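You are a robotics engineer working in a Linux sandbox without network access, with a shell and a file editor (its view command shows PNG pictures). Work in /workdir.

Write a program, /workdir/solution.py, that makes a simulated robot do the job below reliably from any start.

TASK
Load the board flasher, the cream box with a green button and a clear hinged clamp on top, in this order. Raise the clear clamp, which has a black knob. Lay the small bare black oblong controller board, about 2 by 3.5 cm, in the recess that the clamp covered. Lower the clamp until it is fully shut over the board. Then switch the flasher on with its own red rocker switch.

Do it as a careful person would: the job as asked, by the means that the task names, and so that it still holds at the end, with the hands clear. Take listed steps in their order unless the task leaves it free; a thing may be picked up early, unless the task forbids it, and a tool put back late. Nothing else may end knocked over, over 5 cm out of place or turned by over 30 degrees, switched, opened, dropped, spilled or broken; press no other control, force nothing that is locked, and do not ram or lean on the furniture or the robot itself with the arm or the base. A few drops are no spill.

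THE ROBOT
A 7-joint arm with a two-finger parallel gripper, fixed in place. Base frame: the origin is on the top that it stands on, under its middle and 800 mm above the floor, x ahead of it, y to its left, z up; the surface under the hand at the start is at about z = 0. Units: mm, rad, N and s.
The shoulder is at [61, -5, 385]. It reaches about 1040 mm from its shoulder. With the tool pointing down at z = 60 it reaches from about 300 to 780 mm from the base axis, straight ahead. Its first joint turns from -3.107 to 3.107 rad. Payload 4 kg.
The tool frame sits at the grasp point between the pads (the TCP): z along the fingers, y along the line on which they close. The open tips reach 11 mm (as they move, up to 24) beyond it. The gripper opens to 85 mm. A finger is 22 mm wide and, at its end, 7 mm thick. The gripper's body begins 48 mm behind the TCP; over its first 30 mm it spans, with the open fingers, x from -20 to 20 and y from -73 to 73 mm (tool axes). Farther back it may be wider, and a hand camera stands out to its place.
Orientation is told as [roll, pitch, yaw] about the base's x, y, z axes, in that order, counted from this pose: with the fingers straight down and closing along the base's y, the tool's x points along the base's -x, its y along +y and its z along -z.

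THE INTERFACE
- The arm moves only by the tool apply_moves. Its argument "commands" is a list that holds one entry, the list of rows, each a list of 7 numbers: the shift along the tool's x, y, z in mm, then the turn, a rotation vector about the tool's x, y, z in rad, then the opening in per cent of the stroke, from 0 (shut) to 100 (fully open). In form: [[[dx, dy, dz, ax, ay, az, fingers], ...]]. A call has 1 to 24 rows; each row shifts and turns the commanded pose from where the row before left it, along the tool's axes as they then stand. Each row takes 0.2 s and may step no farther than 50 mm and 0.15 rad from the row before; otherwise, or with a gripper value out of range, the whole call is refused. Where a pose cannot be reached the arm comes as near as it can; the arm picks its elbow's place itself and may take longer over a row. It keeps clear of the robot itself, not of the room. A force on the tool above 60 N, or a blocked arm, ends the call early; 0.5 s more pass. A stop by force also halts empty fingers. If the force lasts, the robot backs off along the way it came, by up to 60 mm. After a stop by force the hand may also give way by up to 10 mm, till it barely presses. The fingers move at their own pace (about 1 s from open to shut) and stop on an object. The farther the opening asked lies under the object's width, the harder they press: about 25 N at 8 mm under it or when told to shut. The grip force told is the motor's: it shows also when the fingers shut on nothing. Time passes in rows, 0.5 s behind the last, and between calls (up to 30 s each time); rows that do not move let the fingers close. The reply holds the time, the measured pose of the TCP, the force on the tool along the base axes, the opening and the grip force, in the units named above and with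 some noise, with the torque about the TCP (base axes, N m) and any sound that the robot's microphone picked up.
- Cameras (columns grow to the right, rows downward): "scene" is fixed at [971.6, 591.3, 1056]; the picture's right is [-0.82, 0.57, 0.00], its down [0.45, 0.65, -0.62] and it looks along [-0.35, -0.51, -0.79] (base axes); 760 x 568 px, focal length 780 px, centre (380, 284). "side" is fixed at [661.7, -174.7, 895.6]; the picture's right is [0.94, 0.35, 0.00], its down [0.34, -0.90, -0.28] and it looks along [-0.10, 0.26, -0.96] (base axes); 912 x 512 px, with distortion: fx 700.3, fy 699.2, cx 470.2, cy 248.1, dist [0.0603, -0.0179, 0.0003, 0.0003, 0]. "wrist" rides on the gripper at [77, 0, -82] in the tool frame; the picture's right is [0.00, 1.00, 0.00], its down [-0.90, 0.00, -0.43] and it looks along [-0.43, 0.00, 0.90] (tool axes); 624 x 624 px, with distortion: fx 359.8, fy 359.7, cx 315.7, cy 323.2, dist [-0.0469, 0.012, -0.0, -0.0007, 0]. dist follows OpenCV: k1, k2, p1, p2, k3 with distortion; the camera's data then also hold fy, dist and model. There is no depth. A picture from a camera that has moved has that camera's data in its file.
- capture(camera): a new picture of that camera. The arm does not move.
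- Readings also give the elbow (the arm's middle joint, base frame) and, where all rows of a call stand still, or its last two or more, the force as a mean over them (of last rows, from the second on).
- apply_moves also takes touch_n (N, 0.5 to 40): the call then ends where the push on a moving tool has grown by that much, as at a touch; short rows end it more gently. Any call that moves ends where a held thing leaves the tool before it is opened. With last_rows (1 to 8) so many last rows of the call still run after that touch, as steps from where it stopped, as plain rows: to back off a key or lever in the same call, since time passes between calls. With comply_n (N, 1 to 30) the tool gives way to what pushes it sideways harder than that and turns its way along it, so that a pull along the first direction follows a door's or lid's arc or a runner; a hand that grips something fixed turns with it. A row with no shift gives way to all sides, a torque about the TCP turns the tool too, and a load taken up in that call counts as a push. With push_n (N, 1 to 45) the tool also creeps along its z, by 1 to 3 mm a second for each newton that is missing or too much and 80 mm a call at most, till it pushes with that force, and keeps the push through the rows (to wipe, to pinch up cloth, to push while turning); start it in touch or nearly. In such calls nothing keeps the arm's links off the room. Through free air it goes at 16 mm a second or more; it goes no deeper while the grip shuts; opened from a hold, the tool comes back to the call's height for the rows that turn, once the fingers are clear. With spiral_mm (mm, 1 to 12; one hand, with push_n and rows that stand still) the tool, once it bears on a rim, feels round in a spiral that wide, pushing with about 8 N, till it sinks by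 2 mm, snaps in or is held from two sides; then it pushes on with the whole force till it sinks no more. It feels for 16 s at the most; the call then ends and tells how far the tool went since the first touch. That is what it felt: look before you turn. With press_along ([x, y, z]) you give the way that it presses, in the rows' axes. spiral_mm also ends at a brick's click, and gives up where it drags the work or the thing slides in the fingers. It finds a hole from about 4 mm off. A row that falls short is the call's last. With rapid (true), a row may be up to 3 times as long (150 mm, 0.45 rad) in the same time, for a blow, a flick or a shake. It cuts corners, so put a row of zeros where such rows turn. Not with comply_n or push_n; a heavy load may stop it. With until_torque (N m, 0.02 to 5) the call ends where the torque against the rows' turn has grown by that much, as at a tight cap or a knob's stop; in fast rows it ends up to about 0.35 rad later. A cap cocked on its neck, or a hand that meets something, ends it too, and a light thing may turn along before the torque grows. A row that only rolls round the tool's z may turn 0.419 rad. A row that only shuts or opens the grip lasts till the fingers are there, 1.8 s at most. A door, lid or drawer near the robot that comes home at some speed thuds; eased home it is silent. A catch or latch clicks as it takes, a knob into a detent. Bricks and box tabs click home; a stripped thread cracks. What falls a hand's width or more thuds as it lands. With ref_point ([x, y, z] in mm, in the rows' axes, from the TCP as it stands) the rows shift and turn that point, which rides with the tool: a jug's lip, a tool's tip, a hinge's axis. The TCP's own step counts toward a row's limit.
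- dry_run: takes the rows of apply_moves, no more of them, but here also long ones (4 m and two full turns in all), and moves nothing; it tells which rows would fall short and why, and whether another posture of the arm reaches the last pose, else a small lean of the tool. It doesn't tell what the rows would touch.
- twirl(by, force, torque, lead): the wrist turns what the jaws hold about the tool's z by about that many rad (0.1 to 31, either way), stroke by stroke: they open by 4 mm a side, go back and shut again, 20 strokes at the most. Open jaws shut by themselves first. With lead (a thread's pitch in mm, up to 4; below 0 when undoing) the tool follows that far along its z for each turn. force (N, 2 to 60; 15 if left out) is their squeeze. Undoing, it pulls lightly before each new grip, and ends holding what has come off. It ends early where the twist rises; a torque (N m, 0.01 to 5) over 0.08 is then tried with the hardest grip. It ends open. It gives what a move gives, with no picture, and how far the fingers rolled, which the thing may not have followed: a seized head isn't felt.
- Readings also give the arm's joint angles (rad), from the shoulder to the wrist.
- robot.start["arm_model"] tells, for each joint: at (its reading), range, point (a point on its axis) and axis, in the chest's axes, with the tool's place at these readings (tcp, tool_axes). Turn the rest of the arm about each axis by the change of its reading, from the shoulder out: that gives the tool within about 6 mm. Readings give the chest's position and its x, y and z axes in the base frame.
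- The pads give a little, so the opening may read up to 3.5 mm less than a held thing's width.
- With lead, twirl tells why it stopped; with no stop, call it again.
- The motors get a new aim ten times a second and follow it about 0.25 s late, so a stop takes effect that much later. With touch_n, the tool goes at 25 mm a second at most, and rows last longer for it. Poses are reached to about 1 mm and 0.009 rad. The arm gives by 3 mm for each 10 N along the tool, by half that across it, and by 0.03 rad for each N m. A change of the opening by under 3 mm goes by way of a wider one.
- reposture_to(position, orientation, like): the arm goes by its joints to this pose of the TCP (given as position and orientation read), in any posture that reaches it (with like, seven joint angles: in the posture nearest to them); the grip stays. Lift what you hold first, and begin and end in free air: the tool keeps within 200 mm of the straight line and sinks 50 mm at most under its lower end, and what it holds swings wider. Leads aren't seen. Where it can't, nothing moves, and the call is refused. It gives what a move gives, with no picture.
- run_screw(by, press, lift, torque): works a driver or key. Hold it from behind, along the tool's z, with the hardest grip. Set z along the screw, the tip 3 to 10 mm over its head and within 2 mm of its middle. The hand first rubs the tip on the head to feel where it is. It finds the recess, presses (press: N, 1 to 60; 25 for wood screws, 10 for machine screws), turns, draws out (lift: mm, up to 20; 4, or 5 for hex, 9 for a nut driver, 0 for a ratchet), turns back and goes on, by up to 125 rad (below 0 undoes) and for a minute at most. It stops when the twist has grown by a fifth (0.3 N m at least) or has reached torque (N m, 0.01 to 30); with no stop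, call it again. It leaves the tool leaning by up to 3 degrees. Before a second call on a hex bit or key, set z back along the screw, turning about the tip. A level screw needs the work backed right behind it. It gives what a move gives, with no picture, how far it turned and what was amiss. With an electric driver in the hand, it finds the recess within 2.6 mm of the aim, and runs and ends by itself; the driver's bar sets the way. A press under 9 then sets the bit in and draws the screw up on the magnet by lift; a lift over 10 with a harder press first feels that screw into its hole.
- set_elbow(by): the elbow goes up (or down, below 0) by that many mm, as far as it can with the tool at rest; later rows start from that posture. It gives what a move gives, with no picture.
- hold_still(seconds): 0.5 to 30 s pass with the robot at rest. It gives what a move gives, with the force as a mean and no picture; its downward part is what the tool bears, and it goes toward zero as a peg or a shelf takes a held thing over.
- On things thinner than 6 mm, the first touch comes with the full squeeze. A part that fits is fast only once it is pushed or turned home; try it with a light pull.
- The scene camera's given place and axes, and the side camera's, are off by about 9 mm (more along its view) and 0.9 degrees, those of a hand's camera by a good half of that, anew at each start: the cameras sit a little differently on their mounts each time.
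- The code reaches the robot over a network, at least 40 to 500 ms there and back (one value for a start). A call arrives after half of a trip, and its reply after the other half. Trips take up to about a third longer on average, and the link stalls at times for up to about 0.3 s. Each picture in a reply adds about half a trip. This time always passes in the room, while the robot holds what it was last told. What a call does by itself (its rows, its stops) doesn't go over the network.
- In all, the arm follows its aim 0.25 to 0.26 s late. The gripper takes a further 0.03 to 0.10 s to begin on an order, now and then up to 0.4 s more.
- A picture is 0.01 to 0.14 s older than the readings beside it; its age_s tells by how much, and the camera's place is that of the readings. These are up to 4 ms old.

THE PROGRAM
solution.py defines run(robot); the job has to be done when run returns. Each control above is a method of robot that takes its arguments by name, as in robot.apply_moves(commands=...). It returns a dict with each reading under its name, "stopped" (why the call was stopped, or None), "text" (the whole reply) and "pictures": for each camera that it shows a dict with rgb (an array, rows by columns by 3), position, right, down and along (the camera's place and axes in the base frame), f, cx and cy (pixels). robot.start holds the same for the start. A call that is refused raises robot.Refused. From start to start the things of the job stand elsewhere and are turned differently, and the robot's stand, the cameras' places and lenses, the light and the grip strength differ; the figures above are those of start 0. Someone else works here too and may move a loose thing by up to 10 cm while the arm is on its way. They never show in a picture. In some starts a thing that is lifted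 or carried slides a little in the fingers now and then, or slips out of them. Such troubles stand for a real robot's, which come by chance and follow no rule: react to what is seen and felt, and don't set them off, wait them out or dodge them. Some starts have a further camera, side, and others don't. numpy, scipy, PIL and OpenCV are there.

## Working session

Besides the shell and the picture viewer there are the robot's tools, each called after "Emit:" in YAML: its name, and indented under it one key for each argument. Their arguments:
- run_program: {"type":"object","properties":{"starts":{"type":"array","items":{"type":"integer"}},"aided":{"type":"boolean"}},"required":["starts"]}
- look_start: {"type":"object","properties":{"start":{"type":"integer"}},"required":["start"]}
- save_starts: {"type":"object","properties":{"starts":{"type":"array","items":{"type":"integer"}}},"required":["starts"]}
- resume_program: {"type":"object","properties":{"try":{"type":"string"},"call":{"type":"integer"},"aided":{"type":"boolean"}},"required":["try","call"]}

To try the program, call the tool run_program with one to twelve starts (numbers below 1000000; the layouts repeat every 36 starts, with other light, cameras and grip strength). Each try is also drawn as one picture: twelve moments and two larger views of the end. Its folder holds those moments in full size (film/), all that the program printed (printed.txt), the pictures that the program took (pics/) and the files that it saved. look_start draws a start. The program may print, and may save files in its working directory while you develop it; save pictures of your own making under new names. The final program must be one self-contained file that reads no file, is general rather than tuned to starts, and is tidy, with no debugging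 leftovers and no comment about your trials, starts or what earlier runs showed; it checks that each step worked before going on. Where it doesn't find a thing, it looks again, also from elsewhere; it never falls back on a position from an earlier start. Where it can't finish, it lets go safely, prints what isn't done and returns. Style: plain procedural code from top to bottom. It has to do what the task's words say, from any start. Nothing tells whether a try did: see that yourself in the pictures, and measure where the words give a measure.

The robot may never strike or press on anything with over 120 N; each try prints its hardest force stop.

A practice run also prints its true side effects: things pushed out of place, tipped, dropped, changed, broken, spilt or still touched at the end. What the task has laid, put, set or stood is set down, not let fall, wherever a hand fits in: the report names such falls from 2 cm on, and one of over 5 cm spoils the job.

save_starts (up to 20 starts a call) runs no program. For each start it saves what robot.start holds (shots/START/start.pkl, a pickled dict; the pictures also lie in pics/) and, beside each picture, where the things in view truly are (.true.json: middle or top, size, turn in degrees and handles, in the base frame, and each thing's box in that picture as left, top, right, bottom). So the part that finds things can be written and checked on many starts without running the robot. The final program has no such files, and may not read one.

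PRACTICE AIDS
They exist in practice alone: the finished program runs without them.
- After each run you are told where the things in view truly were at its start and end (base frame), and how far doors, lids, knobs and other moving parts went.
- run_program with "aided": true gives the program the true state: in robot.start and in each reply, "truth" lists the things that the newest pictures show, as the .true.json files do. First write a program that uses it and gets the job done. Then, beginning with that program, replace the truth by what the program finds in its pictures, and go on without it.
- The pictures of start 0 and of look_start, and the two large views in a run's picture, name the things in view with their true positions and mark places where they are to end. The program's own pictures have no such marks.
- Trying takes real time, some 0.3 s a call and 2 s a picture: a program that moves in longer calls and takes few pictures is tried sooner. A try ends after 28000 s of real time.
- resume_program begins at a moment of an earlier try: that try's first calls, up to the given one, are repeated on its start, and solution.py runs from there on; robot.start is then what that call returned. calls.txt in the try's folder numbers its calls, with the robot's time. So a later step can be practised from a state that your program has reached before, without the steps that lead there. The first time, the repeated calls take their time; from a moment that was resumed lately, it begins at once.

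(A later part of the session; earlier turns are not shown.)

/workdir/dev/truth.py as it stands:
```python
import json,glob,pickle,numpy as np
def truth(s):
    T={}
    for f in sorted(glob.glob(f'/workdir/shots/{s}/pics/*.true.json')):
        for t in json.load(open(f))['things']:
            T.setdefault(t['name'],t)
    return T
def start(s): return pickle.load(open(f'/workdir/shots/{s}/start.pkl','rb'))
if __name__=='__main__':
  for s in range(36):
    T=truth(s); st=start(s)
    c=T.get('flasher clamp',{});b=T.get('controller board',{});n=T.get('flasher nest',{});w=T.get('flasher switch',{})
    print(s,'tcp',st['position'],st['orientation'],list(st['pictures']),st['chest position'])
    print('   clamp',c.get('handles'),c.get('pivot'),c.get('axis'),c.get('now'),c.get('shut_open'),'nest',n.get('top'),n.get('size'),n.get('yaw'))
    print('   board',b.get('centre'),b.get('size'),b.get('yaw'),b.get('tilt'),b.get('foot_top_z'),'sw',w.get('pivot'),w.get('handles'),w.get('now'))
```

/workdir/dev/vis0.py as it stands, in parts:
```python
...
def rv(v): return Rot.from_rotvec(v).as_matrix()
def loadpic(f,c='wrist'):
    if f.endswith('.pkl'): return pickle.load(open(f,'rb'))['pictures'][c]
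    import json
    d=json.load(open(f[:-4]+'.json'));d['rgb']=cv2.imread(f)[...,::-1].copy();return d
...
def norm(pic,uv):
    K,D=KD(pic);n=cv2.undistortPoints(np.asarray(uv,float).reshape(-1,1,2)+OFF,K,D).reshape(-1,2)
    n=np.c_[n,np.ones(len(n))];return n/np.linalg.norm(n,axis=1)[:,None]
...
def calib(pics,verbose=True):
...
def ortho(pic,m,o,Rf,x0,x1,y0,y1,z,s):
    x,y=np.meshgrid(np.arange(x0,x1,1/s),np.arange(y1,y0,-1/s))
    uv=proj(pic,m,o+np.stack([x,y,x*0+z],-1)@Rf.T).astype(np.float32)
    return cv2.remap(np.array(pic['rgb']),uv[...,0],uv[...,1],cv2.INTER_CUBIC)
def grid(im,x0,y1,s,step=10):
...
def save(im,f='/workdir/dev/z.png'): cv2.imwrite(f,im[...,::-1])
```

View /workdir/dev/z.png

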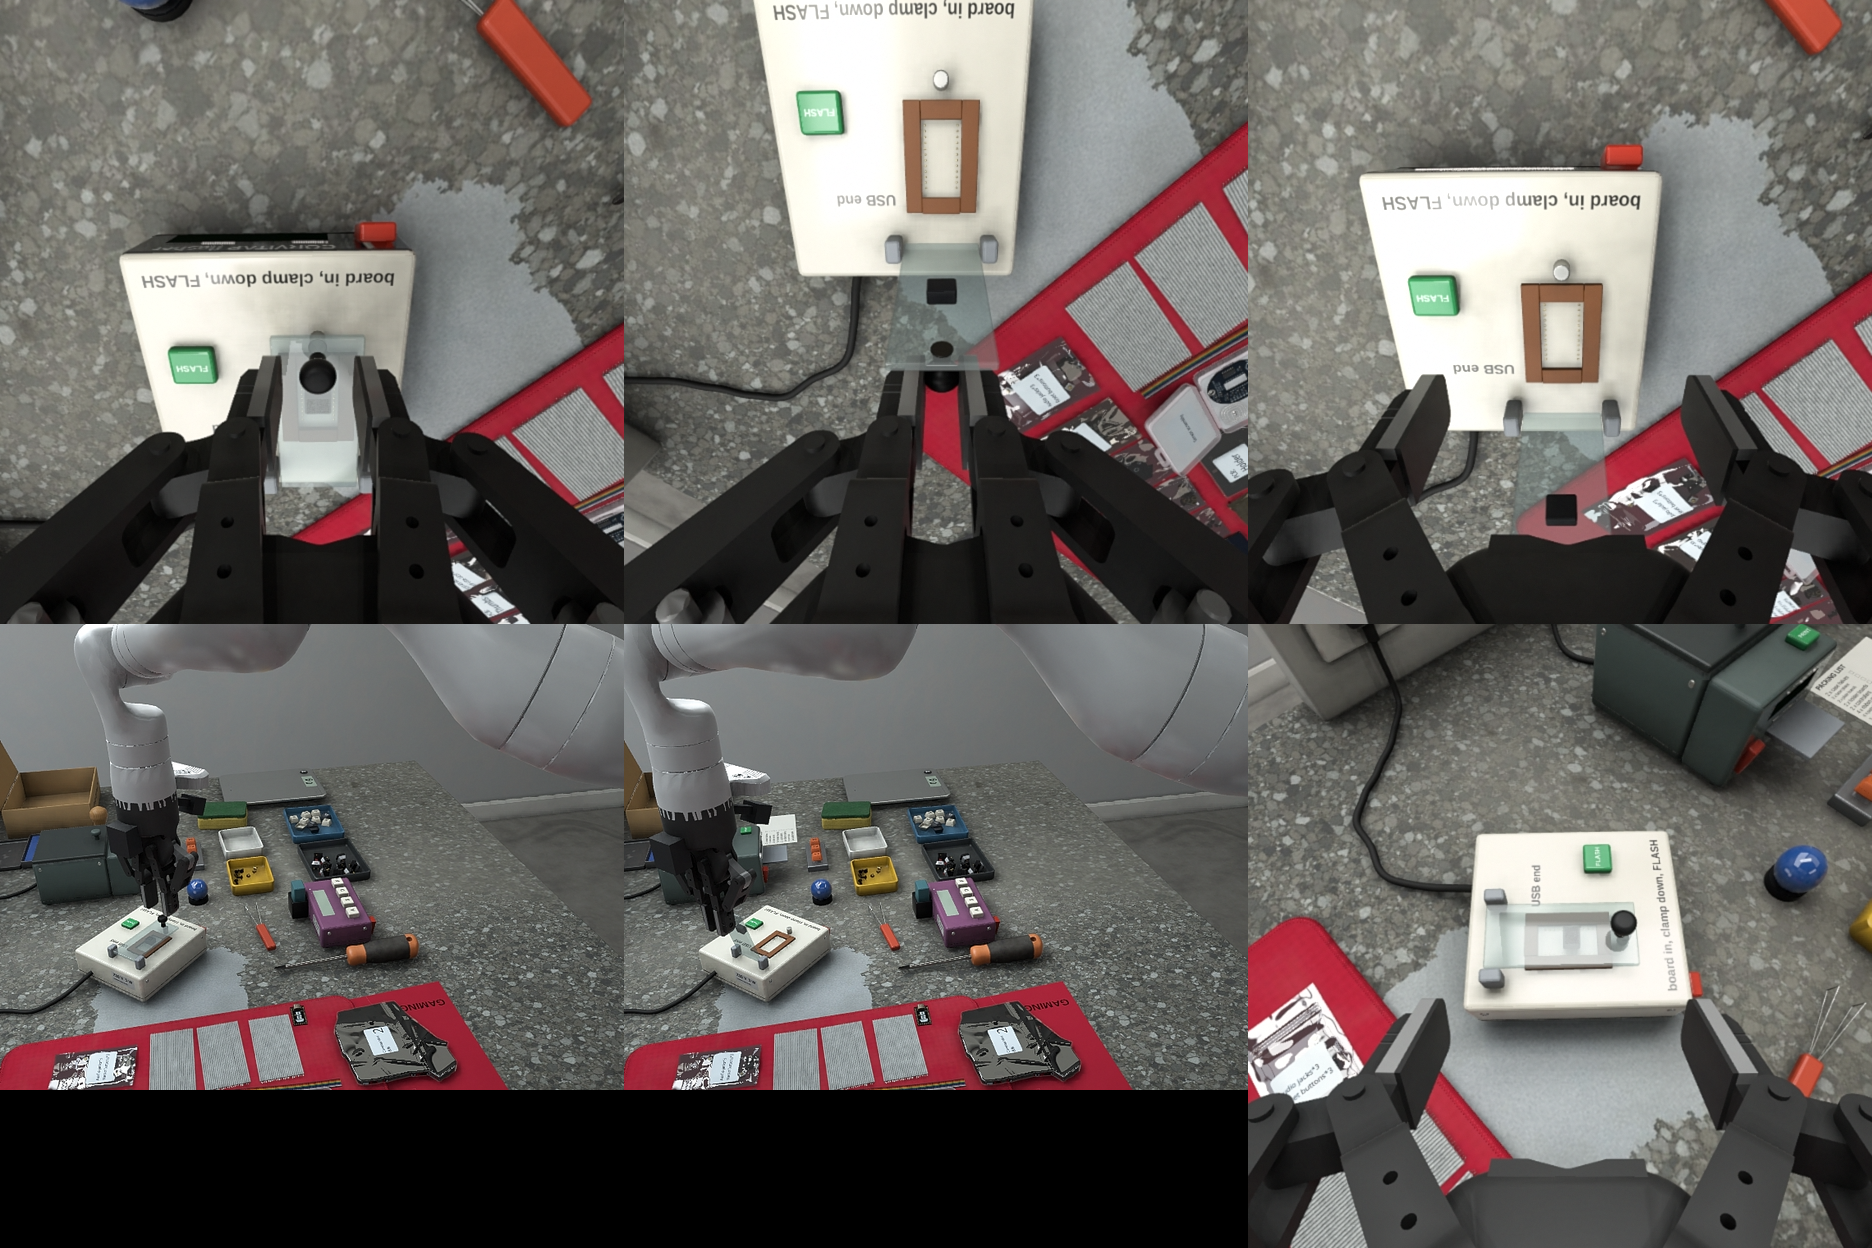

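```bash
cd /workdir/dev; cat > t3.py <<'E'
from vis0 import *
D='../runs/004_start21/'
pics=[loadpic(D+f'{i}.pkl') for i in ('f0','f1','f2','f3','k6','o0','o1','o2')]
m=calib(pics[:4],0);print(m[:3],m[3:]*57.3)
m=calib(pics,0);print(m[:3],m[3:]*57.3);np.save('m21.npy',m)
o=np.array([719,7.5,0.]);Rf=rv([0,0,np.radians(1)])
ims=[grid(ortho(pics[i],m,o,Rf,-25,25,-42,35,47,11),-25,35,11,5) for i in (5,6,7)]
save(np.hstack(ims))
# height sweep of the text
for name,box in (('text',(-30,80,-66,-52)),('btn',(50,68,-26,-15)),('usb',(26,60,14,24))):
  out=[]
  for z in np.arange(40,53,.25):
    a=[ortho(pics[i],m,o,Rf,*box,z,4)[...,0].astype(float) for i in (0,1,2,3)]
    a=[(x-x.mean())/x.std() for x in a]
    out.append((np.mean(np.mean(a,0)**2),z))
  print(name,max(out))
im=loadpic(D+'s0.pkl','scene')['rgb'][100:400,50:300];im2=loadpic('../shots/24/pics/000_scene.png')['rgb'][0:300,300:550];im3=loadpic('../shots/10/pics/000_scene.png')['rgb'][0:300,200:450]
save(cv2.resize(np.hstack([im,im2,im3]),None,fx=2.4,fy=2.4,interpolation=cv2.INTER_CUBIC),'z2.png')
E
python3 t3.py
```

```text
[ -1.03   3.29 -12.76] [-0.18  0.05 -0.13]
[ -1.06   3.52 -12.88] [-0.14  0.06 -0.2 ]
text (np.float64(0.7353441089648567), np.float64(45.75))
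btn (np.float64(0.9185523852859356), np.float64(50.5))
usb (np.float64(0.9418373758094597), np.float64(46.0))
```

View /workdir/dev/z.png

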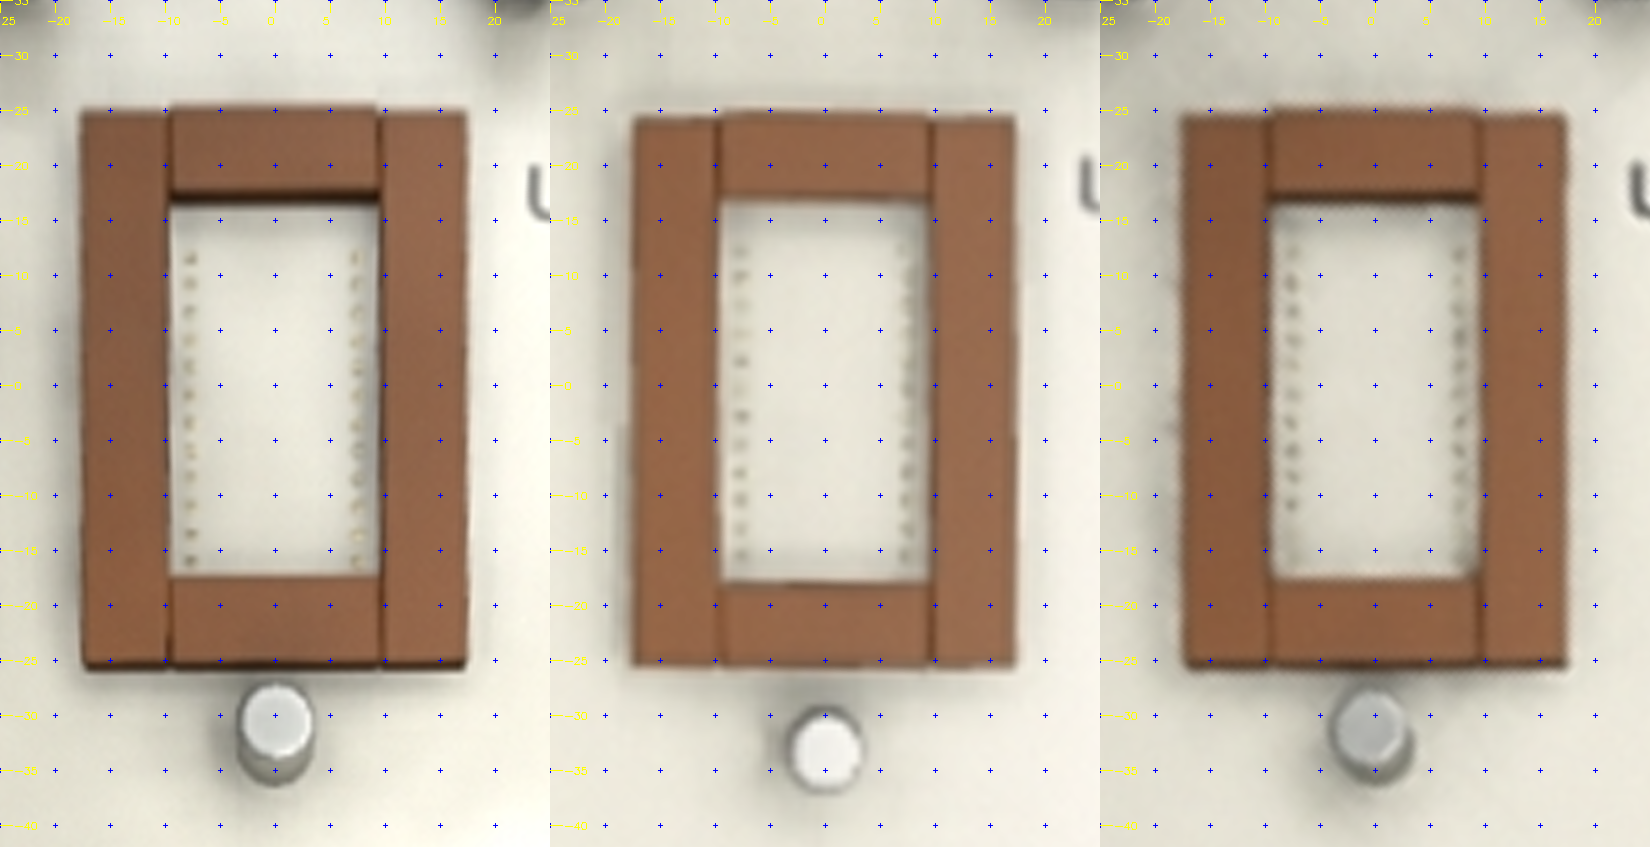

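View /workdir/dev/z2.png

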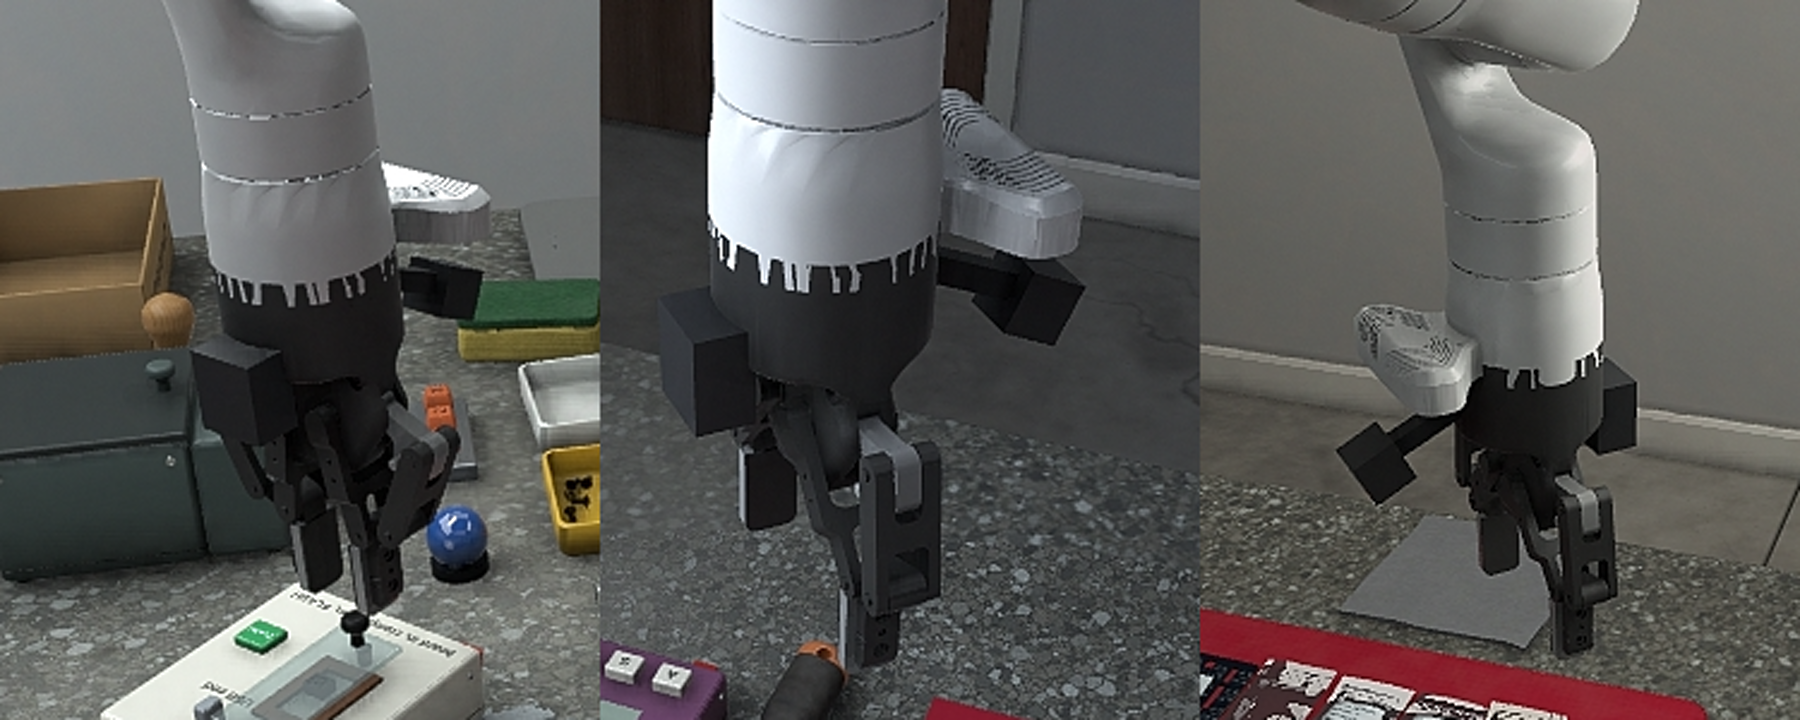

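```bash
cd /workdir/dev; cat > t4.py <<'E'
from vis0 import *
import truth
def need(tip,F,L,prange,LIM=728):
    best=None
    for p in prange:
        for r in range(-40,41):
            up=F@rv([-np.radians(p),0,0])@rv([0,np.radians(r),0])@[0,0,1]
            if np.linalg.norm(tip+L*up-[60,0,385])<LIM:
                c=p*p+4*r*r
                if best is None or c<best[0]:best=(c,p,r)
    return best[1:]
for s in range(36):
    T=truth.truth(s);n=np.array(T['flasher nest']['top']);n[2]=0;y=T['flasher nest']['yaw'];F=rv([0,0,np.radians(y)])
    W=lambda *v:n+F@np.array(v,float)
    print(s,round(np.hypot(*n[:2])),round(y-np.degrees(np.arctan2(n[1],n[0]))),'place',need(W(0,0,49),F,332,range(-35,21)),'knob0',need(W(0,-29,71),F,328,range(-35,31)),'knob105',need(W(0,75,121),F,328,range(-10,31)),'switch',need(W(-24,-77,30),F,330,range(-35,1)), [ (k,v['centre']) for k,v in T.items() if 'lamp' in k.replace('clamp','') or 'socket' in k][:3])
names=set()
for s in range(36): names|=set(truth.truth(s))
print(names)
E
python3 t4.py
```

```text
0 822 -46 place (-7, -2) knob0 (-3, -1) knob105 (-10, -14) switch (0, 0) []
1 871 -29 place (-17, -8) knob0 (-14, -7) knob105 (-9, -21) switch (-5, -3) []Traceback (most recent call last):
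  File "/workdir/dev/t4.py", line 15, in <module>
    print(s,round(np.hypot(*n[:2])),round(y-np.degrees(np.arctan2(n[1],n[0]))),'place',need(W(0,0,49),F,332,range(-35,21)),'knob0',need(W(0,-29,71),F,328,range(-35,31)),'knob105',need(W(0,75,121),F,328,range(-10,31)),'switch',need(W(-24,-77,30),F,330,range(-35,1)), [ (k,v['centre']) for k,v in T.items() if 'lamp' in k.replace('clamp','') or 'socket' in k][:3])
                                                                                                                                                                                   ~~~~^^^^^^^^^^^^^^^^^^^^^^^^^^^^^^^^^
  File "/workdir/dev/t4.py", line 11, in need
    return best[1:]
           ~~~~^^^^
TypeError: 'NoneType' object is not subscriptable
```

```bash
cd /workdir/dev; sed -i 's/range(-10,31)/range(-30,31)/; s/return best\[1:\]/return best and best[1:]/' t4.py; python3 t4.py | cut -c1-900
```

```text
0 822 -46 place (-7, -2) knob0 (-3, -1) knob105 (-18, -5) switch (0, 0) []
1 871 -29 place (-17, -8) knob0 (-14, -7) knob105 (-23, -12) switch (-5, -3) []
2 804 -72 place (-3, 0) knob0 (0, 0) knob105 (-16, -2) switch (0, 0) []
3 794 76 place (2, 0) knob0 (6, -1) knob105 (0, 0) switch None []
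4 710 37 place (0, 0) knob0 (0, 0) knob105 (0, 0) switch (0, 0) []
5 850 -66 place (-12, -1) knob0 (-7, -1) knob105 (-25, -3) switch (0, 0) []
6 845 -125 place (-11, 2) knob0 (-6, 2) knob105 (-22, 6) switch (-2, 1) []
7 797 38 place (2, -1) knob0 (4, -3) knob105 (0, 0) switch (0, -11) []
8 846 -37 place (-12, -4) knob0 (-9, -3) knob105 (-22, -7) switch (0, 0) []
9 800 -59 place (-2, -1) knob0 (0, 0) knob105 (-16, -1) switch (0, 0) []
10 822 27 place (6, -4) knob0 (9, -5) knob105 (1, -1) switch (0, -12) []
11 787 -54 place (0, 0) knob0 (0, 0) knob105 (-13, -1) switch (0, 0) []
12 745 48 place (0, 0) knob0 (0, 0) knob105 (0, 0) switch (0, -1) []
13 748 -5 place (0, 0) knob0 (0, 0) knob105 (0, 0) switch (0, 0) []
14 760 54 place (0, 0) knob0 (0, 0) knob105 (0, 0) switch (0, -9) []
15 817 -65 place (-6, 0) knob0 (-1, 0) knob105 (-18, -3) switch (0, 0) []
16 736 -228 place (0, 0) knob0 (0, 0) knob105 (0, 0) switch (0, 18) []
17 811 62 place (5, 0) knob0 (9, -2) knob105 (0, 0) switch None []
18 779 38 place (0, 0) knob0 (2, -1) knob105 (0, 0) switch (0, -6) []
19 824 -21 place (-5, -5) knob0 (-6, -3) knob105 (-14, -7) switch (0, 0) []
20 837 48 place (10, -2) knob0 (14, -4) knob105 (0, 0) switch (0, -35) []
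21 719 0 place (0, 0) knob0 (0, 0) knob105 (0, 0) switch (0, 0) []
22 756 -40 place (0, 0) knob0 (0, 0) knob105 (-5, -1) switch (0, 0) []
23 799 35 place (2, -1) knob0 (6, -2) knob105 (0, 0) switch (0, -10) []
24 726 38 place (0, 0) knob0 (0, 0) knob105 (0, 0) switch (0, 0) []
25 895 40 place (18, -10) knob0 (24, -10) knob105 (13, -5) switch None []
26 802 -90 place (-3, 0) knob0 (0, 0) knob105 (-17, 0) switch (0, 0) []
27 825 -52 place (-7, -2) knob0 (-3, -1) knob105 (-19, -4) switch (0, 0) []
28 776 33 place (0, 0) knob0 (2, 0) knob105 (0, 0) switch (0, -4) []
29 839 43 place (9, -4) knob0 (12, -6) knob105 (2, 0) switch (0, -27) []
30 885 -137 place (-21, 5) knob0 (-16, 5) knob105 (-30, 10) switch (-12, 6) []
31 841 49 place (10, -3) knob0 (15, -4) knob105 (1, 0) switch None []
32 694 80 place (0, 0) knob0 (0, 0) knob105 (0, 0) switch (0, 0) []
33 778 -22 place (0, 0) knob0 (0, 0) knob105 (-6, -2) switch (0, 0) []
34 771 5 place (0, 0) knob0 (0, 0) knob105 (0, 0) switch (0, 0) []
35 818 12 place (2, -5) knob0 (7, -5) knob105 (0, -4) switch (0, -5) []
{'bag of thumb boards', 'bag of rubber pads', 'white ribbon cable', 'wrapped left keyboard case', 'brass insert', 'test key s', 'round sensor board', 'sensor box lid', 'key tester switch', 'wrapped plate board', 'bag of bearing balls', 'number keycap', 'print button', 'sensor lens', 'test key a', 'flattened mat sleeve', 'sensor box', 'trackball cup', 'flasher nest', 'rainbow ribbon cable', 'sensor chip', 'desk mat', 'cable', 'case screw', 'wrapped base plate', 'wrapped right keyboard case', 'flasher clamp', 'cross screwdriver', 'bag with audio cable', 'test key f', 'keycap puller', 'bag of screws', 'screw tray', 'brown key switch', 'reflow plate dial', 'controller box lid', 'controller box', 'key tester', 'test key d', 'controller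 board', 'flasher switch', 'wrapped holder board', 'ball rest ring', 'block battery', 'trackball'}
```

```bash
cd /workdir/dev; cat > p1_head.py <<'E'
"""Load the board flasher: raise the clamp, seat the controller board, shut the clamp, switch on.

Lengths are in mm. A pose is a pair (position, rotation matrix) in the base frame.
Flasher frame: the origin is on the bench under the middle of the recess, Y points to the hinge, Z up.
Board frame: the origin is in the middle of its printed face, Y points to the USB socket, Z out of the face.
"""
import itertools

import cv2
import numpy as np
from scipy.ndimage import gaussian_filter, map_coordinates
from scipy.optimize import least_squares
from scipy.spatial.transform import Rotation

# The flasher, in its own frame.
TOP_Z = 45.3
RIM_Z = 48.3
BUTTON = np.array([55.0, -20.0, 50.0])
HINGE = np.array([0.0, 42.0, 56.3])
KNOB_FROM_HINGE = np.array([0.0, -71.0, 15.0])
KNOB_RADIUS = 7.0
CLAMP_OPEN = np.radians(103)

# The board.
BOARD_WIDTH = 17.8
BOARD_LENGTH = 33.0
BOARD_THICKNESS = 1.6

# The hand and the arm.
TIP = 24.2
FINGER_HALF_WIDTH = 11.0
STROKE = 85.0
CAMERA_IN_TOOL = np.array([77.0, 0.0, -82.0])
CAMERA_TILT = 0.445
DOWN = np.diag([-1.0, 1.0, -1.0])
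EX, EY, EZ = np.eye(3)

state = {}


class Unfinished(Exception):
    """A step that could not be done."""


# ---------------------------------------------------------------- geometry

def turn(vector):
    return Rotation.from_rotvec(vector).as_matrix()


def turn_vector(matrix):
    return Rotation.from_matrix(matrix).as_rotvec()


def wrap(angle):
    return (angle + np.pi) % (2 * np.pi) - np.pi


def heading(vector):
    return np.arctan2(vector[1], vector[0])


def to_base(pose, points):
    return pose[0] + np.asarray(points, float) @ pose[1].T


def to_local(pose, points):
    return (np.asarray(points, float) - pose[0]) @ pose[1]


def compose(outer, inner):
    return to_base(outer, inner[0]), outer[1] @ inner[1]


def inverse(pose):
    return -pose[0] @ pose[1], pose[1].T


def grid(xs, ys, z):
    x, y = np.meshgrid(xs, ys)
    return np.stack([x, y, np.full(x.shape, float(z))], axis=-1)


def knob_point(angle):
    """The middle of the knob in the flasher's frame, with the clamp raised by that angle."""
    return HINGE + turn(-angle * EX) @ KNOB_FROM_HINGE


# ---------------------------------------------------------------- cameras

def make_view(picture, on_wrist):
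    rgb = np.ascontiguousarray(picture["rgb"], dtype=np.uint8)
    axes = np.array([picture["right"], picture["down"], picture["along"]], float).T
    return {
        "rgb": rgb,
        "grey": cv2.cvtColor(rgb, cv2.COLOR_RGB2GRAY).astype(np.float32),
        "white": rgb.min(axis=2).astype(np.float32),
        "pose": (np.array(picture["position"], float), Rotation.from_matrix(axes).as_matrix()),
        "focal": np.array([picture["f"], picture.get("fy", picture["f"])], float),
        "centre": np.array([picture["cx"], picture["cy"]], float) - 0.5,
        "dist": np.array(picture.get("dist", np.zeros(5)), float),
        "on_wrist": on_wrist,
    }


def camera_pose(view, mount=None):
    """The camera's pose, corrected for the way the wrist camera sits on its mount."""
    if not view["on_wrist"]:
        return view["pose"]
    mount = state["mount"] if mount is None else mount
    return compose(view["pose"], (mount[:3], turn(mount[3:])))


def project(view, points):
    local = to_local(camera_pose(view), points)
    flat = np.clip(local[..., :2] / np.maximum(local[..., 2:], 1.0), -1.5, 1.5)
    x, y = flat[..., 0], flat[..., 1]
    k1, k2, p1, p2, k3 = view["dist"]
    r2 = x * x + y * y
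    gain = 1 + r2 * (k1 + r2 * (k2 + r2 * k3))
    bent = np.stack([x * gain + 2 * p1 * x * y + p2 * (r2 + 2 * x * x),
                     y * gain + p1 * (r2 + 2 * y * y) + 2 * p2 * x * y], axis=-1)
    return bent * view["focal"] + view["centre"]


def sight_lines(view, pixels):
    """Unit vectors through these pixels, in the camera's axes."""
    bent = (np.asarray(pixels, float).reshape(-1, 1, 2) - view["centre"]) / view["focal"]
    flat = cv2.undistortPoints(bent, np.eye(3), view["dist"]).reshape(-1, 2)
    lines = np.c_[flat, np.ones(len(flat))]
    return lines / np.linalg.norm(lines, axis=1, keepdims=True)


def on_level(view, pixels, z):
    origin, axes = camera_pose(view)
    lines = sight_lines(view, pixels) @ axes.T
    return origin + lines * ((z - origin[2]) / np.minimum(lines[:, 2:], -0.05))


def in_picture(view, pixels):
    height, width = view["grey"].shape
    return np.all((pixels > 1) & (pixels < [width - 2, height - 2]), axis=-1)


def sample(image, pixels):
    return map_coordinates(image, [pixels[..., 1], pixels[..., 0]], order=1, mode="nearest")


def pixel_size(view, point):
    return np.linalg.norm(camera_pose(view)[0] - point) / view["focal"][0]


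def ray_gaps(pair, mount):
    """For matched features of two views: by how many pixels the rays miss, and at what height they meet."""
    view_a, view_b, lines_a, lines_b = pair
    (origin_a, axes_a), (origin_b, axes_b) = camera_pose(view_a, mount), camera_pose(view_b, mount)
    a, b, base = lines_a @ axes_a.T, lines_b @ axes_b.T, origin_b - origin_a
    normal = np.cross(a, b)
    sine = np.linalg.norm(normal, axis=1) + 1e-9
    normal /= sine[:, None]
    range_a = np.sum(np.cross(base, b) * normal, axis=1) / sine
    range_b = np.sum(np.cross(base, a) * normal, axis=1) / sine
    return normal @ base / np.hypot(range_a, range_b) * view_a["focal"][0], origin_a[2] + a[:, 2] * range_a


def calibrate_mount(views):
    """Find how the wrist camera sits on its mount from the bench's texture in several views."""
    sift = cv2.SIFT_create(2000, contrastThreshold=0.015, enable_precise_upscale=True)
    for view in views:
        if "features" not in view:
            points, descriptors = sift.detectAndCompute(view["grey"].astype(np.uint8), None)
            view["features"] = sight_lines(view, [p.pt for p in points]), descriptors
    pairs = []
    for view_a, view_b in itertools.combinations(views, 2):
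        (lines_a, marks_a), (lines_b, marks_b) = view_a["features"], view_b["features"]
        matches = [(m.queryIdx, m.trainIdx) for m, runner_up in cv2.BFMatcher().knnMatch(marks_a, marks_b, k=2)
                   if m.distance < 0.75 * runner_up.distance]
        if len(matches) < 20:
            continue
        a, b = np.array(matches).T
        gaps, heights = ray_gaps((view_a, view_b, lines_a[a], lines_b[b]), state["mount"])
        likely = np.flatnonzero((np.abs(gaps) < 30) & (np.abs(heights - 20) < 80))
        if len(likely) >= 20:
            likely = likely[::len(likely) // 250 + 1]
            pairs.append((view_a, view_b, lines_a[a[likely]], lines_b[b[likely]]))
    if len(pairs) < 3:
        return False
    mount = state["mount"]
    for tolerance in (5.0, 1.0, 0.3):
        fit = least_squares(lambda m: np.concatenate([ray_gaps(pair, m)[0] for pair in pairs]), mount,
                            loss="cauchy", f_scale=tolerance, x_scale=[1, 1, 1, 0.003, 0.003, 0.003])
        mount = fit.x
    if np.median(np.abs(fit.fun)) > 0.6:
        return False
    state["mount"] = mount
    return True

E
cat > p2_see.py <<'E'

# ---------------------------------------------------------------- seeing the flasher

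def spot_flasher(view):
    """Rough pose of the cream top around a green button as (score, pose); the score is 0 if none shows."""
    red, green, blue = np.moveaxis(cv2.GaussianBlur(view["rgb"], (0, 0), 0.8).astype(float), 2, 0)
    greenish = (green > 1.22 * red + 5) & (green > 1.08 * blue + 5)
    count, _, stats, middles = cv2.connectedComponentsWithStats(greenish.astype(np.uint8))
    points = grid(np.arange(-56, 97, 8), np.arange(-86, 77, 8), TOP_Z).reshape(-1, 3)
    outside = np.max(np.abs(points[:, :2] - [20, -5]) - [60, 65], axis=1)
    under_clamp = (np.abs(points[:, 0]) < 26) & (np.abs(points[:, 1] - 5) < 50)
    on_top = (outside < -2) & ~under_clamp & (np.linalg.norm(points - BUTTON, axis=1) > 15)
    ring = np.array([17 * turn(a * EZ) @ EX for a in np.arange(0, 6.28, 0.4)]) - [0, 0, 5]
    best = 0.0, None
    for blob in range(1, count):
        button = on_level(view, middles[blob], BUTTON[2])[0]
        area = stats[blob, cv2.CC_STAT_AREA] * pixel_size(view, button) ** 2
        cream = np.median(sample(view["white"], project(view, button + ring)))
        if not 90 < area < 1100 or cream < 1.25 * np.median(view["white"]):
            continue
        for yaw in np.radians(np.arange(0, 360, 3)):
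            pose = button - turn(yaw * EZ) @ BUTTON, turn(yaw * EZ)
            pixels = project(view, to_base(pose, points))
            seen = in_picture(view, pixels)
            if np.mean(seen[on_top]) < 0.4 or not np.any(seen & (outside > 2)):
                continue
            bright = np.clip((sample(view["white"], pixels) / cream - 0.6) / 0.25, 0, 1)
            score = bright[seen & on_top].mean() - bright[seen & (outside > 2)].mean()
            if score > best[0]:
                best = score, pose
    return best


def walls(x0, x1, y0, y1, top, foot, inset, darker, facing=1):
    """Points along the four walls of an upright block (or, with facing -1, of a hollow).

    A row holds x, y, the way the wall faces (x, y), the heights of its top and its foot, and
    +1 or -1 as the picture gets darker or brighter that way. A foot of nan gives no contrast.
    """
    rows = []
    for x in np.arange(x0 + inset, x1 - inset + 0.1, (x1 - x0 - 2 * inset) / 11):
        rows += [(x, y0, 0, -facing), (x, y1, 0, facing)]
    for y in np.arange(y0 + inset, y1 - inset + 0.1, (y1 - y0 - 2 * inset) / 11):
        rows += [(x0, y, -facing, 0), (x1, y, facing, 0)]
    return np.array([row + (top, foot, darker) for row in rows])


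def case_walls():
    case = walls(-39.7, 79.7, -69.7, 59.7, TOP_Z - 0.7, np.nan, 8, 1)
    case[case[:, 3] == -1, 5] = TOP_Z - 1.5
    return np.vstack([case, walls(45, 65, -29, -11, BUTTON[2] - 0.5, TOP_Z, 3, -1)])


def nest_walls():
    frame = walls(-17.5, 17.5, -25.1, 25.1, RIM_Z, TOP_Z, 2, -1)
    frame[(frame[:, 3] == 1) & (np.abs(frame[:, 0]) < 9.5), 1] += 0.6
    return np.vstack([frame, walls(-9.5, 9.5, -17.1, 17.7, RIM_Z, TOP_Z, 2, -1, facing=-1)])


def find_edges(view, pose, model, reach):
    """Look across each wall's outline for the step in whiteness; gives model points, pixels and directions."""
    facing = np.c_[model[:, 2:4], np.zeros(len(model))]
    points = model[:, [0, 1, 4]]
    shows = np.sum((to_local(pose, camera_pose(view)[0]) - points) * facing, axis=1) > 0
    points[shows, 2] = model[shows, 5]
    usable = np.isfinite(points[:, 2])
    points, facing, darker = points[usable], facing[usable], model[usable, 6]
    pixels = project(view, to_base(pose, points))
    along = project(view, to_base(pose, points + np.cross(EZ, facing))) - pixels
    along /= np.linalg.norm(along, axis=1, keepdims=True)
    across = along[:, ::-1] * [1, -1]
    across *= np.sign(np.sum(across * (project(view, to_base(pose, points + facing)) - pixels), axis=1))[:, None]
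    span = reach / pixel_size(view, pose[0] + TOP_Z * EZ) + 1.5
    steps = np.arange(-span, span, 0.1)
    line = pixels[:, None] + across[:, None] * steps[:, None]
    profile = np.mean([sample(view["white"], line + along[:, None] * k) for k in (-1.5, -0.5, 0.5, 1.5)], axis=0)
    slope = -darker[:, None] * gaussian_filter(profile, (0, 6), order=(0, 1), mode="nearest") * 10
    peak = slope.argmax(axis=1)
    good = (slope.max(axis=1) > 8) & (peak > 5) & (peak < len(steps) - 6) & in_picture(view, pixels)
    return points[good], (pixels + across * steps[peak, None])[good], across[good], len(points)


def fit_flasher(views, pose, model, reaches):
    """Refine the flasher's pose on its edges. Gives the pose and the share of the edges that agree."""
    def posed(x):
        return x[:3], turn(x[3] * EZ)

    def misses(x):
        gaps = [np.sum((project(view, to_base(posed(x), points)) - pixels) * across, axis=1)
                for view, (points, pixels, across, _) in zip(views, edges)]
        return np.concatenate(gaps + [[0.3 * (x[2] - pose[0][2])]])

    x = np.r_[pose[0], heading(pose[1][:, 0])]
    for reach in reaches:
        edges = [find_edges(view, posed(x), model, reach) for view in views]
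        x = least_squares(misses, x, loss="cauchy", f_scale=0.4 * reach, x_scale=[1, 1, 1, 0.02]).x
    return posed(x), np.sum(np.abs(misses(x)) < 1.2) / sum(edge[3] for edge in edges)


def clamp_angle(views, flasher):
    """The clamp's angle: where on its arc the knob shows as a dark disc in all views."""
    angles = np.radians(np.arange(-3, 109, 0.5))
    knobs = to_base(flasher, [knob_point(angle) for angle in angles])
    circle = np.array([[np.cos(a), np.sin(a), 0] for a in np.arange(0, 6.28, 0.26)])
    scores = np.zeros(len(angles))
    for view in views:
        shade = np.log(view["grey"] + 15)
        rim = circle @ camera_pose(view)[1].T
        inner, outer = (np.mean([sample(shade, project(view, knobs[:, None] + r * rim)) for r in radii], axis=(0, 2))
                        for radii in ((2, 4, 5, 6), (7.5, 8.5, 9.5)))
        scores += (outer - inner) / len(views)
    return angles[scores.argmax()], scores.max()


# ---------------------------------------------------------------- seeing the board

def board_print(points, blur):
    """How much white print and how much gold pad the board's face shows at these points."""
    step = 0.1
    x, y = np.meshgrid(np.arange(-14, 14.01, step), np.arange(-22, 22.01, step))
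    white = np.zeros(x.shape)
    for half_width, y0, y1, shade in ((3.0, 1.3, 6.3, 1.0), (2.9, -6.5, 0.8, 0.8),
                                      (5.0, -9.3, -6.7, 0.85), (4.25, -11.9, -9.3, 0.8)):
        white[(np.abs(x) < half_width) & (y > y0) & (y <= y1)] = shade
    white[np.hypot(x, y - 3.8) < 1.1] = 0
    gold = np.zeros(x.shape)
    pads = [(side * 3, row) for side in (-1, 1) for row in range(12)] + [(column, 0) for column in range(-2, 3)]
    for column, row in pads:
        gold[np.hypot(x - 2.54 * column, y + 14.9 - 2.54 * row) < 0.95] = 1
    where = (points[..., :2] + [14, 22]) / step
    return [sample(gaussian_filter(layer, blur / step), where) for layer in (white, gold)]


def off_socket(points):
    """The USB socket is left out: it stands above the face and its shine changes."""
    return (np.abs(points[..., 0]) > 6.0) | (points[..., 1] < 7.0)


def spot_boards(view, z, middle, radius, count):
    """The most board-like places on a level near a point, best first, as (score, pose)."""
    step = 0.9
    offsets = np.arange(-radius, radius, step)
    places = grid(middle[0] + offsets, middle[1] + offsets, z)
    pixels = project(view, places).astype(np.float32)
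    shade = np.sqrt(view["rgb"].max(axis=2).astype(np.float32))
    shade = cv2.GaussianBlur(shade, (0, 0), 0.5 * step / pixel_size(view, np.r_[middle[:2], z]))
    flat = cv2.remap(shade, pixels[..., 0], pixels[..., 1], cv2.INTER_LINEAR, borderMode=cv2.BORDER_REPLICATE)
    half = 24
    patch = grid(np.arange(-half, half + 1) * step, np.arange(-half, half + 1) * step, 0)
    yaws = np.radians(np.arange(0, 360, 7.5))
    local = np.array([patch @ turn(yaw * EZ) for yaw in yaws])
    white, gold = board_print(local, 0.8)
    outside = np.max(np.abs(local[..., :2]) - [BOARD_WIDTH / 2, BOARD_LENGTH / 2], axis=-1)
    looks = (np.sqrt(white + 0.35 * gold + 0.6 * np.clip(outside / 1.6 + 0.5, 0, 1) + 0.05)).astype(np.float32)
    masks = ((outside < 2) & off_socket(local)).astype(np.float32)
    scores = np.array([cv2.matchTemplate(flat, look, cv2.TM_CCOEFF_NORMED, mask=mask)
                       for look, mask in zip(looks, masks)])
    scores[~np.isfinite(scores) | (scores > 1)] = 0
    best = scores.max(axis=0) * in_picture(view, pixels)[half:-half, half:-half]
    found = []
    for _ in range(count):
        row, column = np.unravel_index(best.argmax(), best.shape)
        yaw = yaws[scores[:, row, column].argmax()]
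        found.append((best[row, column], (places[row + half, column + half], turn(yaw * EZ))))
        cv2.circle(best, (int(column), int(row)), half, 0, -1)
    return found


def fit_board(views, pose, slack, blurs=(1.2, 0.5, 0.0)):
    """Refine the board's pose on its print and pads. Gives the pose and how alike they look (0 to 1).

    The slack tells how far (mm) its height and how far (rad) its tilt may be off the given pose.
    """
    points = grid(np.arange(-8.4, 8.5, 0.4), np.arange(-16, 14.5, 0.4), 0).reshape(-1, 3)
    points = points[off_socket(points)]

    def posed(x):
        return compose(pose, (x[:3], turn(x[3:])))

    def unexplained(x):
        parts = []
        for view, image, basis in layers:
            seen = sample(image, project(view, to_base(posed(x), points)))
            seen = (seen - seen.mean()) / (seen.std() + 1e-3)
            parts.append(seen - basis @ (basis.T @ seen))
        return np.concatenate(parts)

    def misses(x):
        return np.r_[unexplained(x), x[2] / slack[0], x[3:5] / slack[1]]

    x = np.zeros(6)
    for blur in blurs:
        layers = []
        for view in views:
            size = pixel_size(view, pose[0])
            image = gaussian_filter(view["grey"], blur / size)
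            white, gold = board_print(points, np.hypot(blur, 0.75 * size))
            layers.append((view, image, np.linalg.qr(np.c_[white, gold, np.ones(len(points))])[0]))
        x = least_squares(misses, x, x_scale=[1, 1, 1, 0.05, 0.05, 0.05], max_nfev=25).x
    return posed(x), 1 - np.mean(unexplained(x) ** 2)

E
cat > t5.py <<'E'
exec(open('p1_head.py').read()+open('p2_see.py').read())
import truth,time,sys
np.set_printoptions(precision=2,suppress=True,linewidth=160)
state['mount']=np.zeros(6)
for s in range(36):
    T=truth.truth(s);st=truth.start(s);n=T['flasher nest'];b=T['controller board'];out=f'{s:2d}'
    for c,p in st['pictures'].items():
        v=make_view(p,c=='wrist');sc,po=spot_flasher(v)
        out+=f' | {c[:2]} {sc:.2f} '+('' if po is None else f"{np.linalg.norm(po[0][:2]-n['top'][:2]):3.0f} {np.degrees(wrap(heading(po[1][:,0])-np.radians(n['yaw']))):3.0f}")
    out+=' || '
    for c,p in st['pictures'].items():
        v=make_view(p,c=='wrist');t=time.time()
        f=spot_boards(v,7,np.array(b['centre'])+[20,30,0],280,3)
        out+=f' {c[:2]} '+' '.join(f"{sc:.2f}"+('*' if np.linalg.norm(po[0][:2]-b['centre'][:2])<35 else '') for sc,po in f)
    print(out,round(time.time()-t,1))
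E
python3 t5.py
```

```text
Still running in the background as job /tmp/bash_jobs.1000/028418ac78a1 (pid 1432).
```

```bash
cat /tmp/bash_jobs.1000/028418ac78a1/stdout /tmp/bash_jobs.1000/028418ac78a1/stderr; top -bn1 | head -12
```

```text
top - 19:32:10 up 30 min,  0 users,  load average: 1.00, 0.94, 0.58
Tasks: 75 total, 2 running, 73 sleep, 0 d-sleep, 0 stopped, 0 zombie
%Cpu(s): 50.0 us,  2.4 sy,  0.0 ni, 47.6 id,  0.0 wa,  0.0 hi,  0.0 si,  0.0 st 
MiB Mem :   3987.2 total,   3612.9 free,    389.6 used,    200.6 buff/cache     
MiB Swap:      0.0 total,      0.0 free,      0.0 used.   3597.6 avail Mem 

  PID USER      PR  NI    VIRT    RES    SHR S  %CPU  %MEM     TIME+ COMMAND
 1437 agent     20   0  626752 159640  57348 R  98.9   3.9   9:39.00 python3.13
    1 root      10 -10   67140  12948  10188 S   0.0   0.3   0:07.29 process_a+
    2 root      20   0       0      0      0 S   0.0   0.0   0:00.00 kthreadd
    3 root      20   0       0      0      0 S   0.0   0.0   0:00.00 pool_work+
    4 root       0 -20       0      0      0 I   0.0   0.0   0:00.00 kworker/R+
```

```bash
cat /tmp/bash_jobs.1000/028418ac78a1/stdout /tmp/bash_jobs.1000/028418ac78a1/stderr
```

```text
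 0 | sc 0.86  26   1 | wr 0.81   9   4 | si 0.99   7   1 ||  sc 0.84* 0.72 0.71* wr 0.93* 0.59 0.54 si 0.91* 0.65 0.61 5.6
 1 | sc 0.78   5   3 | wr 0.00  | si 0.98   5  -0 ||  sc 0.87* 0.58 0.56 wr 0.90* 0.55 0.55 si 0.89* 0.67 0.64 6.0
 2 | sc 0.92  16  -0 | wr 0.93  22  -3 | si 0.98   2  -0 ||  sc 0.82* 0.61 0.58 wr 0.87* 0.61 0.57 si 0.88* 0.63 0.55 6.5
 3 | sc 0.87  14   5 | wr 0.00  | si 0.98  11  -1 ||  sc 0.86* 0.51 0.49 wr 0.94* 0.60 0.58 si 0.92* 0.67 0.66 6.4
 4 | sc 0.58   7   2 | wr 0.91   9  -4 | si 0.99   7   2 ||  sc 0.89* 0.58 0.57 wr 0.92* 0.59 0.56 si 0.88* 0.67 0.56 5.9
 5 | sc 0.84  15  -6 | wr 0.00  | si 0.99  12   3 ||  sc 0.89* 0.59 0.58 wr 0.92* 0.55 0.54 si 0.88* 0.70 0.60 5.9
 6 | sc 0.85   7  -1 | wr 0.98   8  -1 | si 0.98  11   2 ||  sc 0.82* 0.72 0.69 wr 0.88* 0.62 0.60 si 0.88* 0.60 0.54 5.3
 7 | sc 0.90   9   2 | wr 0.00  | si 0.99   7  -1 ||  sc 0.82* 0.57 0.56 wr 0.90* 0.55 0.55 si 0.87* 0.62 0.61 5.5
 8 | sc 0.68   2  -5 | wr 0.91  16  -2 | si 0.98   7   4 ||  sc 0.79* 0.67 0.59 wr 0.85* 0.62 0.57 si 0.89* 0.62 0.60 5.2
 9 | sc 0.72   5  -0 | wr 0.99   6  -0 | si 0.94   8  -6 ||  sc 0.88* 0.54 0.51 wr 0.94* 0.68 0.62 si 0.91* 0.58 0.57 4.6
10 | sc 0.89  24  -1 | wr 0.88   7   2 | si 0.95  12  -1 ||  sc 0.77* 0.59 0.52 wr 0.91* 0.60 0.52 si 0.92* 0.62 0.58 5.0
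11 | sc 0.90  17   0 | wr 0.97   2   0 | si 0.97   6   0 ||  sc 0.76* 0.57 0.57 wr 0.87* 0.54 0.52 si 0.87* 0.57 0.55 5.3
12 | sc 0.84  19   0 | wr 0.93   5   0 | si 0.99   5   0 ||  sc 0.89* 0.56 0.53* wr 0.92* 0.61 0.57 si 0.88* 0.63 0.54 5.4
13 | sc 0.96  16   1 | wr 0.00  | si 0.97   1   1 ||  sc 0.76* 0.67 0.54 wr 0.86* 0.58 0.56 si 0.90* 0.59 0.56 5.5
14 | sc 0.81  10   4 | wr 0.93   7   1 | si 0.95  18   1 ||  sc 0.76* 0.53 0.52 wr 0.86* 0.58 0.56 si 0.87* 0.56 0.53 5.9
15 | sc 0.87  19  -4 | wr 0.00  | si 1.00   9  -1 ||  sc 0.83* 0.68 0.66 wr 0.89* 0.68 0.63 si 0.86* 0.67 0.58 6.2
16 | sc 0.81   6  -2 | wr 0.95   5   1 | si 0.97   4   1 ||  sc 0.88* 0.59 0.58 wr 0.57 0.55 0.55 si 0.92* 0.53 0.52 6.9
17 | sc 0.89  13   2 | wr 0.00  | si 0.99   4  -1 ||  sc 0.80* 0.57 0.57 wr 0.90* 0.58 0.58 si 0.92* 0.67 0.60 7.0
18 | sc 0.93  13   2 | wr 0.94   7   2 | si 0.99  13   2 ||  sc 0.86* 0.55 0.54 wr 0.90* 0.58 0.55 si 0.91* 0.54 0.52 6.5
19 | sc 0.92  10   2 | wr 0.88  14  -1 | si 0.99   4  -1 ||  sc 0.83* 0.53 0.53 wr 0.85* 0.53 0.53 si 0.86* 0.60 0.57 6.5
20 | sc 0.91  22   2 | wr 0.00  | si 0.98  13   2 ||  sc 0.86* 0.59 0.55 wr 0.85* 0.65 0.58 si 0.89* 0.54 0.51 6.4
21 | sc 0.87  22   2 | wr 0.79  15  -1 | si 0.97   9   2 ||  sc 0.83* 0.51 0.51 wr 0.85* 0.54 0.51 si 0.90* 0.58 0.55 6.3
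22 | sc 0.92  10   1 | wr 0.00  | si 0.99  14   1 ||  sc 0.89* 0.61 0.56 wr 0.93* 0.54 0.54 si 0.88* 0.57 0.52 6.2
23 | sc 0.88   9   1 | wr 0.00  | si 0.99   5   1 ||  sc 0.87* 0.58 0.54 wr 0.92* 0.61 0.59 si 0.90* 0.60 0.57 6.3
24 | sc 0.92  15   1 | wr 0.94   7   1 | si 0.93  10  -2 ||  sc 0.85* 0.52 0.49 wr 0.93* 0.65 0.59 si 0.95* 0.55 0.54 4.6
25 | sc 0.93  21  -2 | wr 0.88  15  -5 | si 0.98   8   1 ||  sc 0.82* 0.55 0.54 wr 0.89* 0.63 0.59 si 0.90* 0.57 0.55 4.4
26 | sc 0.98  17   0 | wr 0.00  | si 1.00   8   0 ||  sc 0.88* 0.58 0.51 wr 0.91* 0.65 0.62 si 0.90* 0.66 0.61 4.9
27 | sc 0.92  13   1 | wr 0.49  17 -14 | si 0.97  10  -2 ||  sc 0.83* 0.52 0.51 wr 0.94* 0.60 0.53 si 0.88* 0.67 0.63 4.3
28 | sc 0.76   7   5 | wr 0.00  | si 0.98   2   2 ||  sc 0.84* 0.56 0.56 wr 0.85* 0.59 0.58 si 0.93* 0.60 0.58 4.6
29 | sc 0.95   4   1 | wr 0.70   8  -8 | si 0.98  14   1 ||  sc 0.86* 0.51 0.49 wr 0.92* 0.65 0.62 si 0.92* 0.66 0.63 4.5
30 | sc 0.88  15   2 | wr 0.00  | si 0.98   8   2 ||  sc 0.75* 0.54 0.53 wr 0.81* 0.56 0.56 si 0.87* 0.67 0.57 4.2
31 | sc 0.84  12   4 | wr 0.92   9   1 | si 0.99   7   1 ||  sc 0.80* 0.60 0.57 wr 0.91* 0.63 0.62 si 0.91* 0.62 0.56 4.4
32 | sc 0.76   3   1 | wr 0.92   7  -2 | si 0.99   6   1 ||  sc 0.89* 0.58 0.57 wr 0.62 0.55 0.54 si 0.88* 0.58 0.56 4.2
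33 | sc 0.84  22   3 | wr 0.98   6   0 | si 0.97  10   0 ||  sc 0.85* 0.53 0.52 wr 0.91* 0.59 0.58 si 0.92* 0.60 0.59 5.5
34 | sc 0.97  18  -2 | wr 0.59  15   1 | si 0.91  18   1 ||  sc 0.84* 0.55 0.52 wr 0.91* 0.66 0.62 si 0.90* 0.54 0.52 4.4
35 | sc 0.64   7   1 | wr 0.00  | si 1.00  11  -2 ||  sc 0.91* 0.62 0.57 wr 0.52 0.52 0.50 si 0.91* 0.66 0.64 6.1
```

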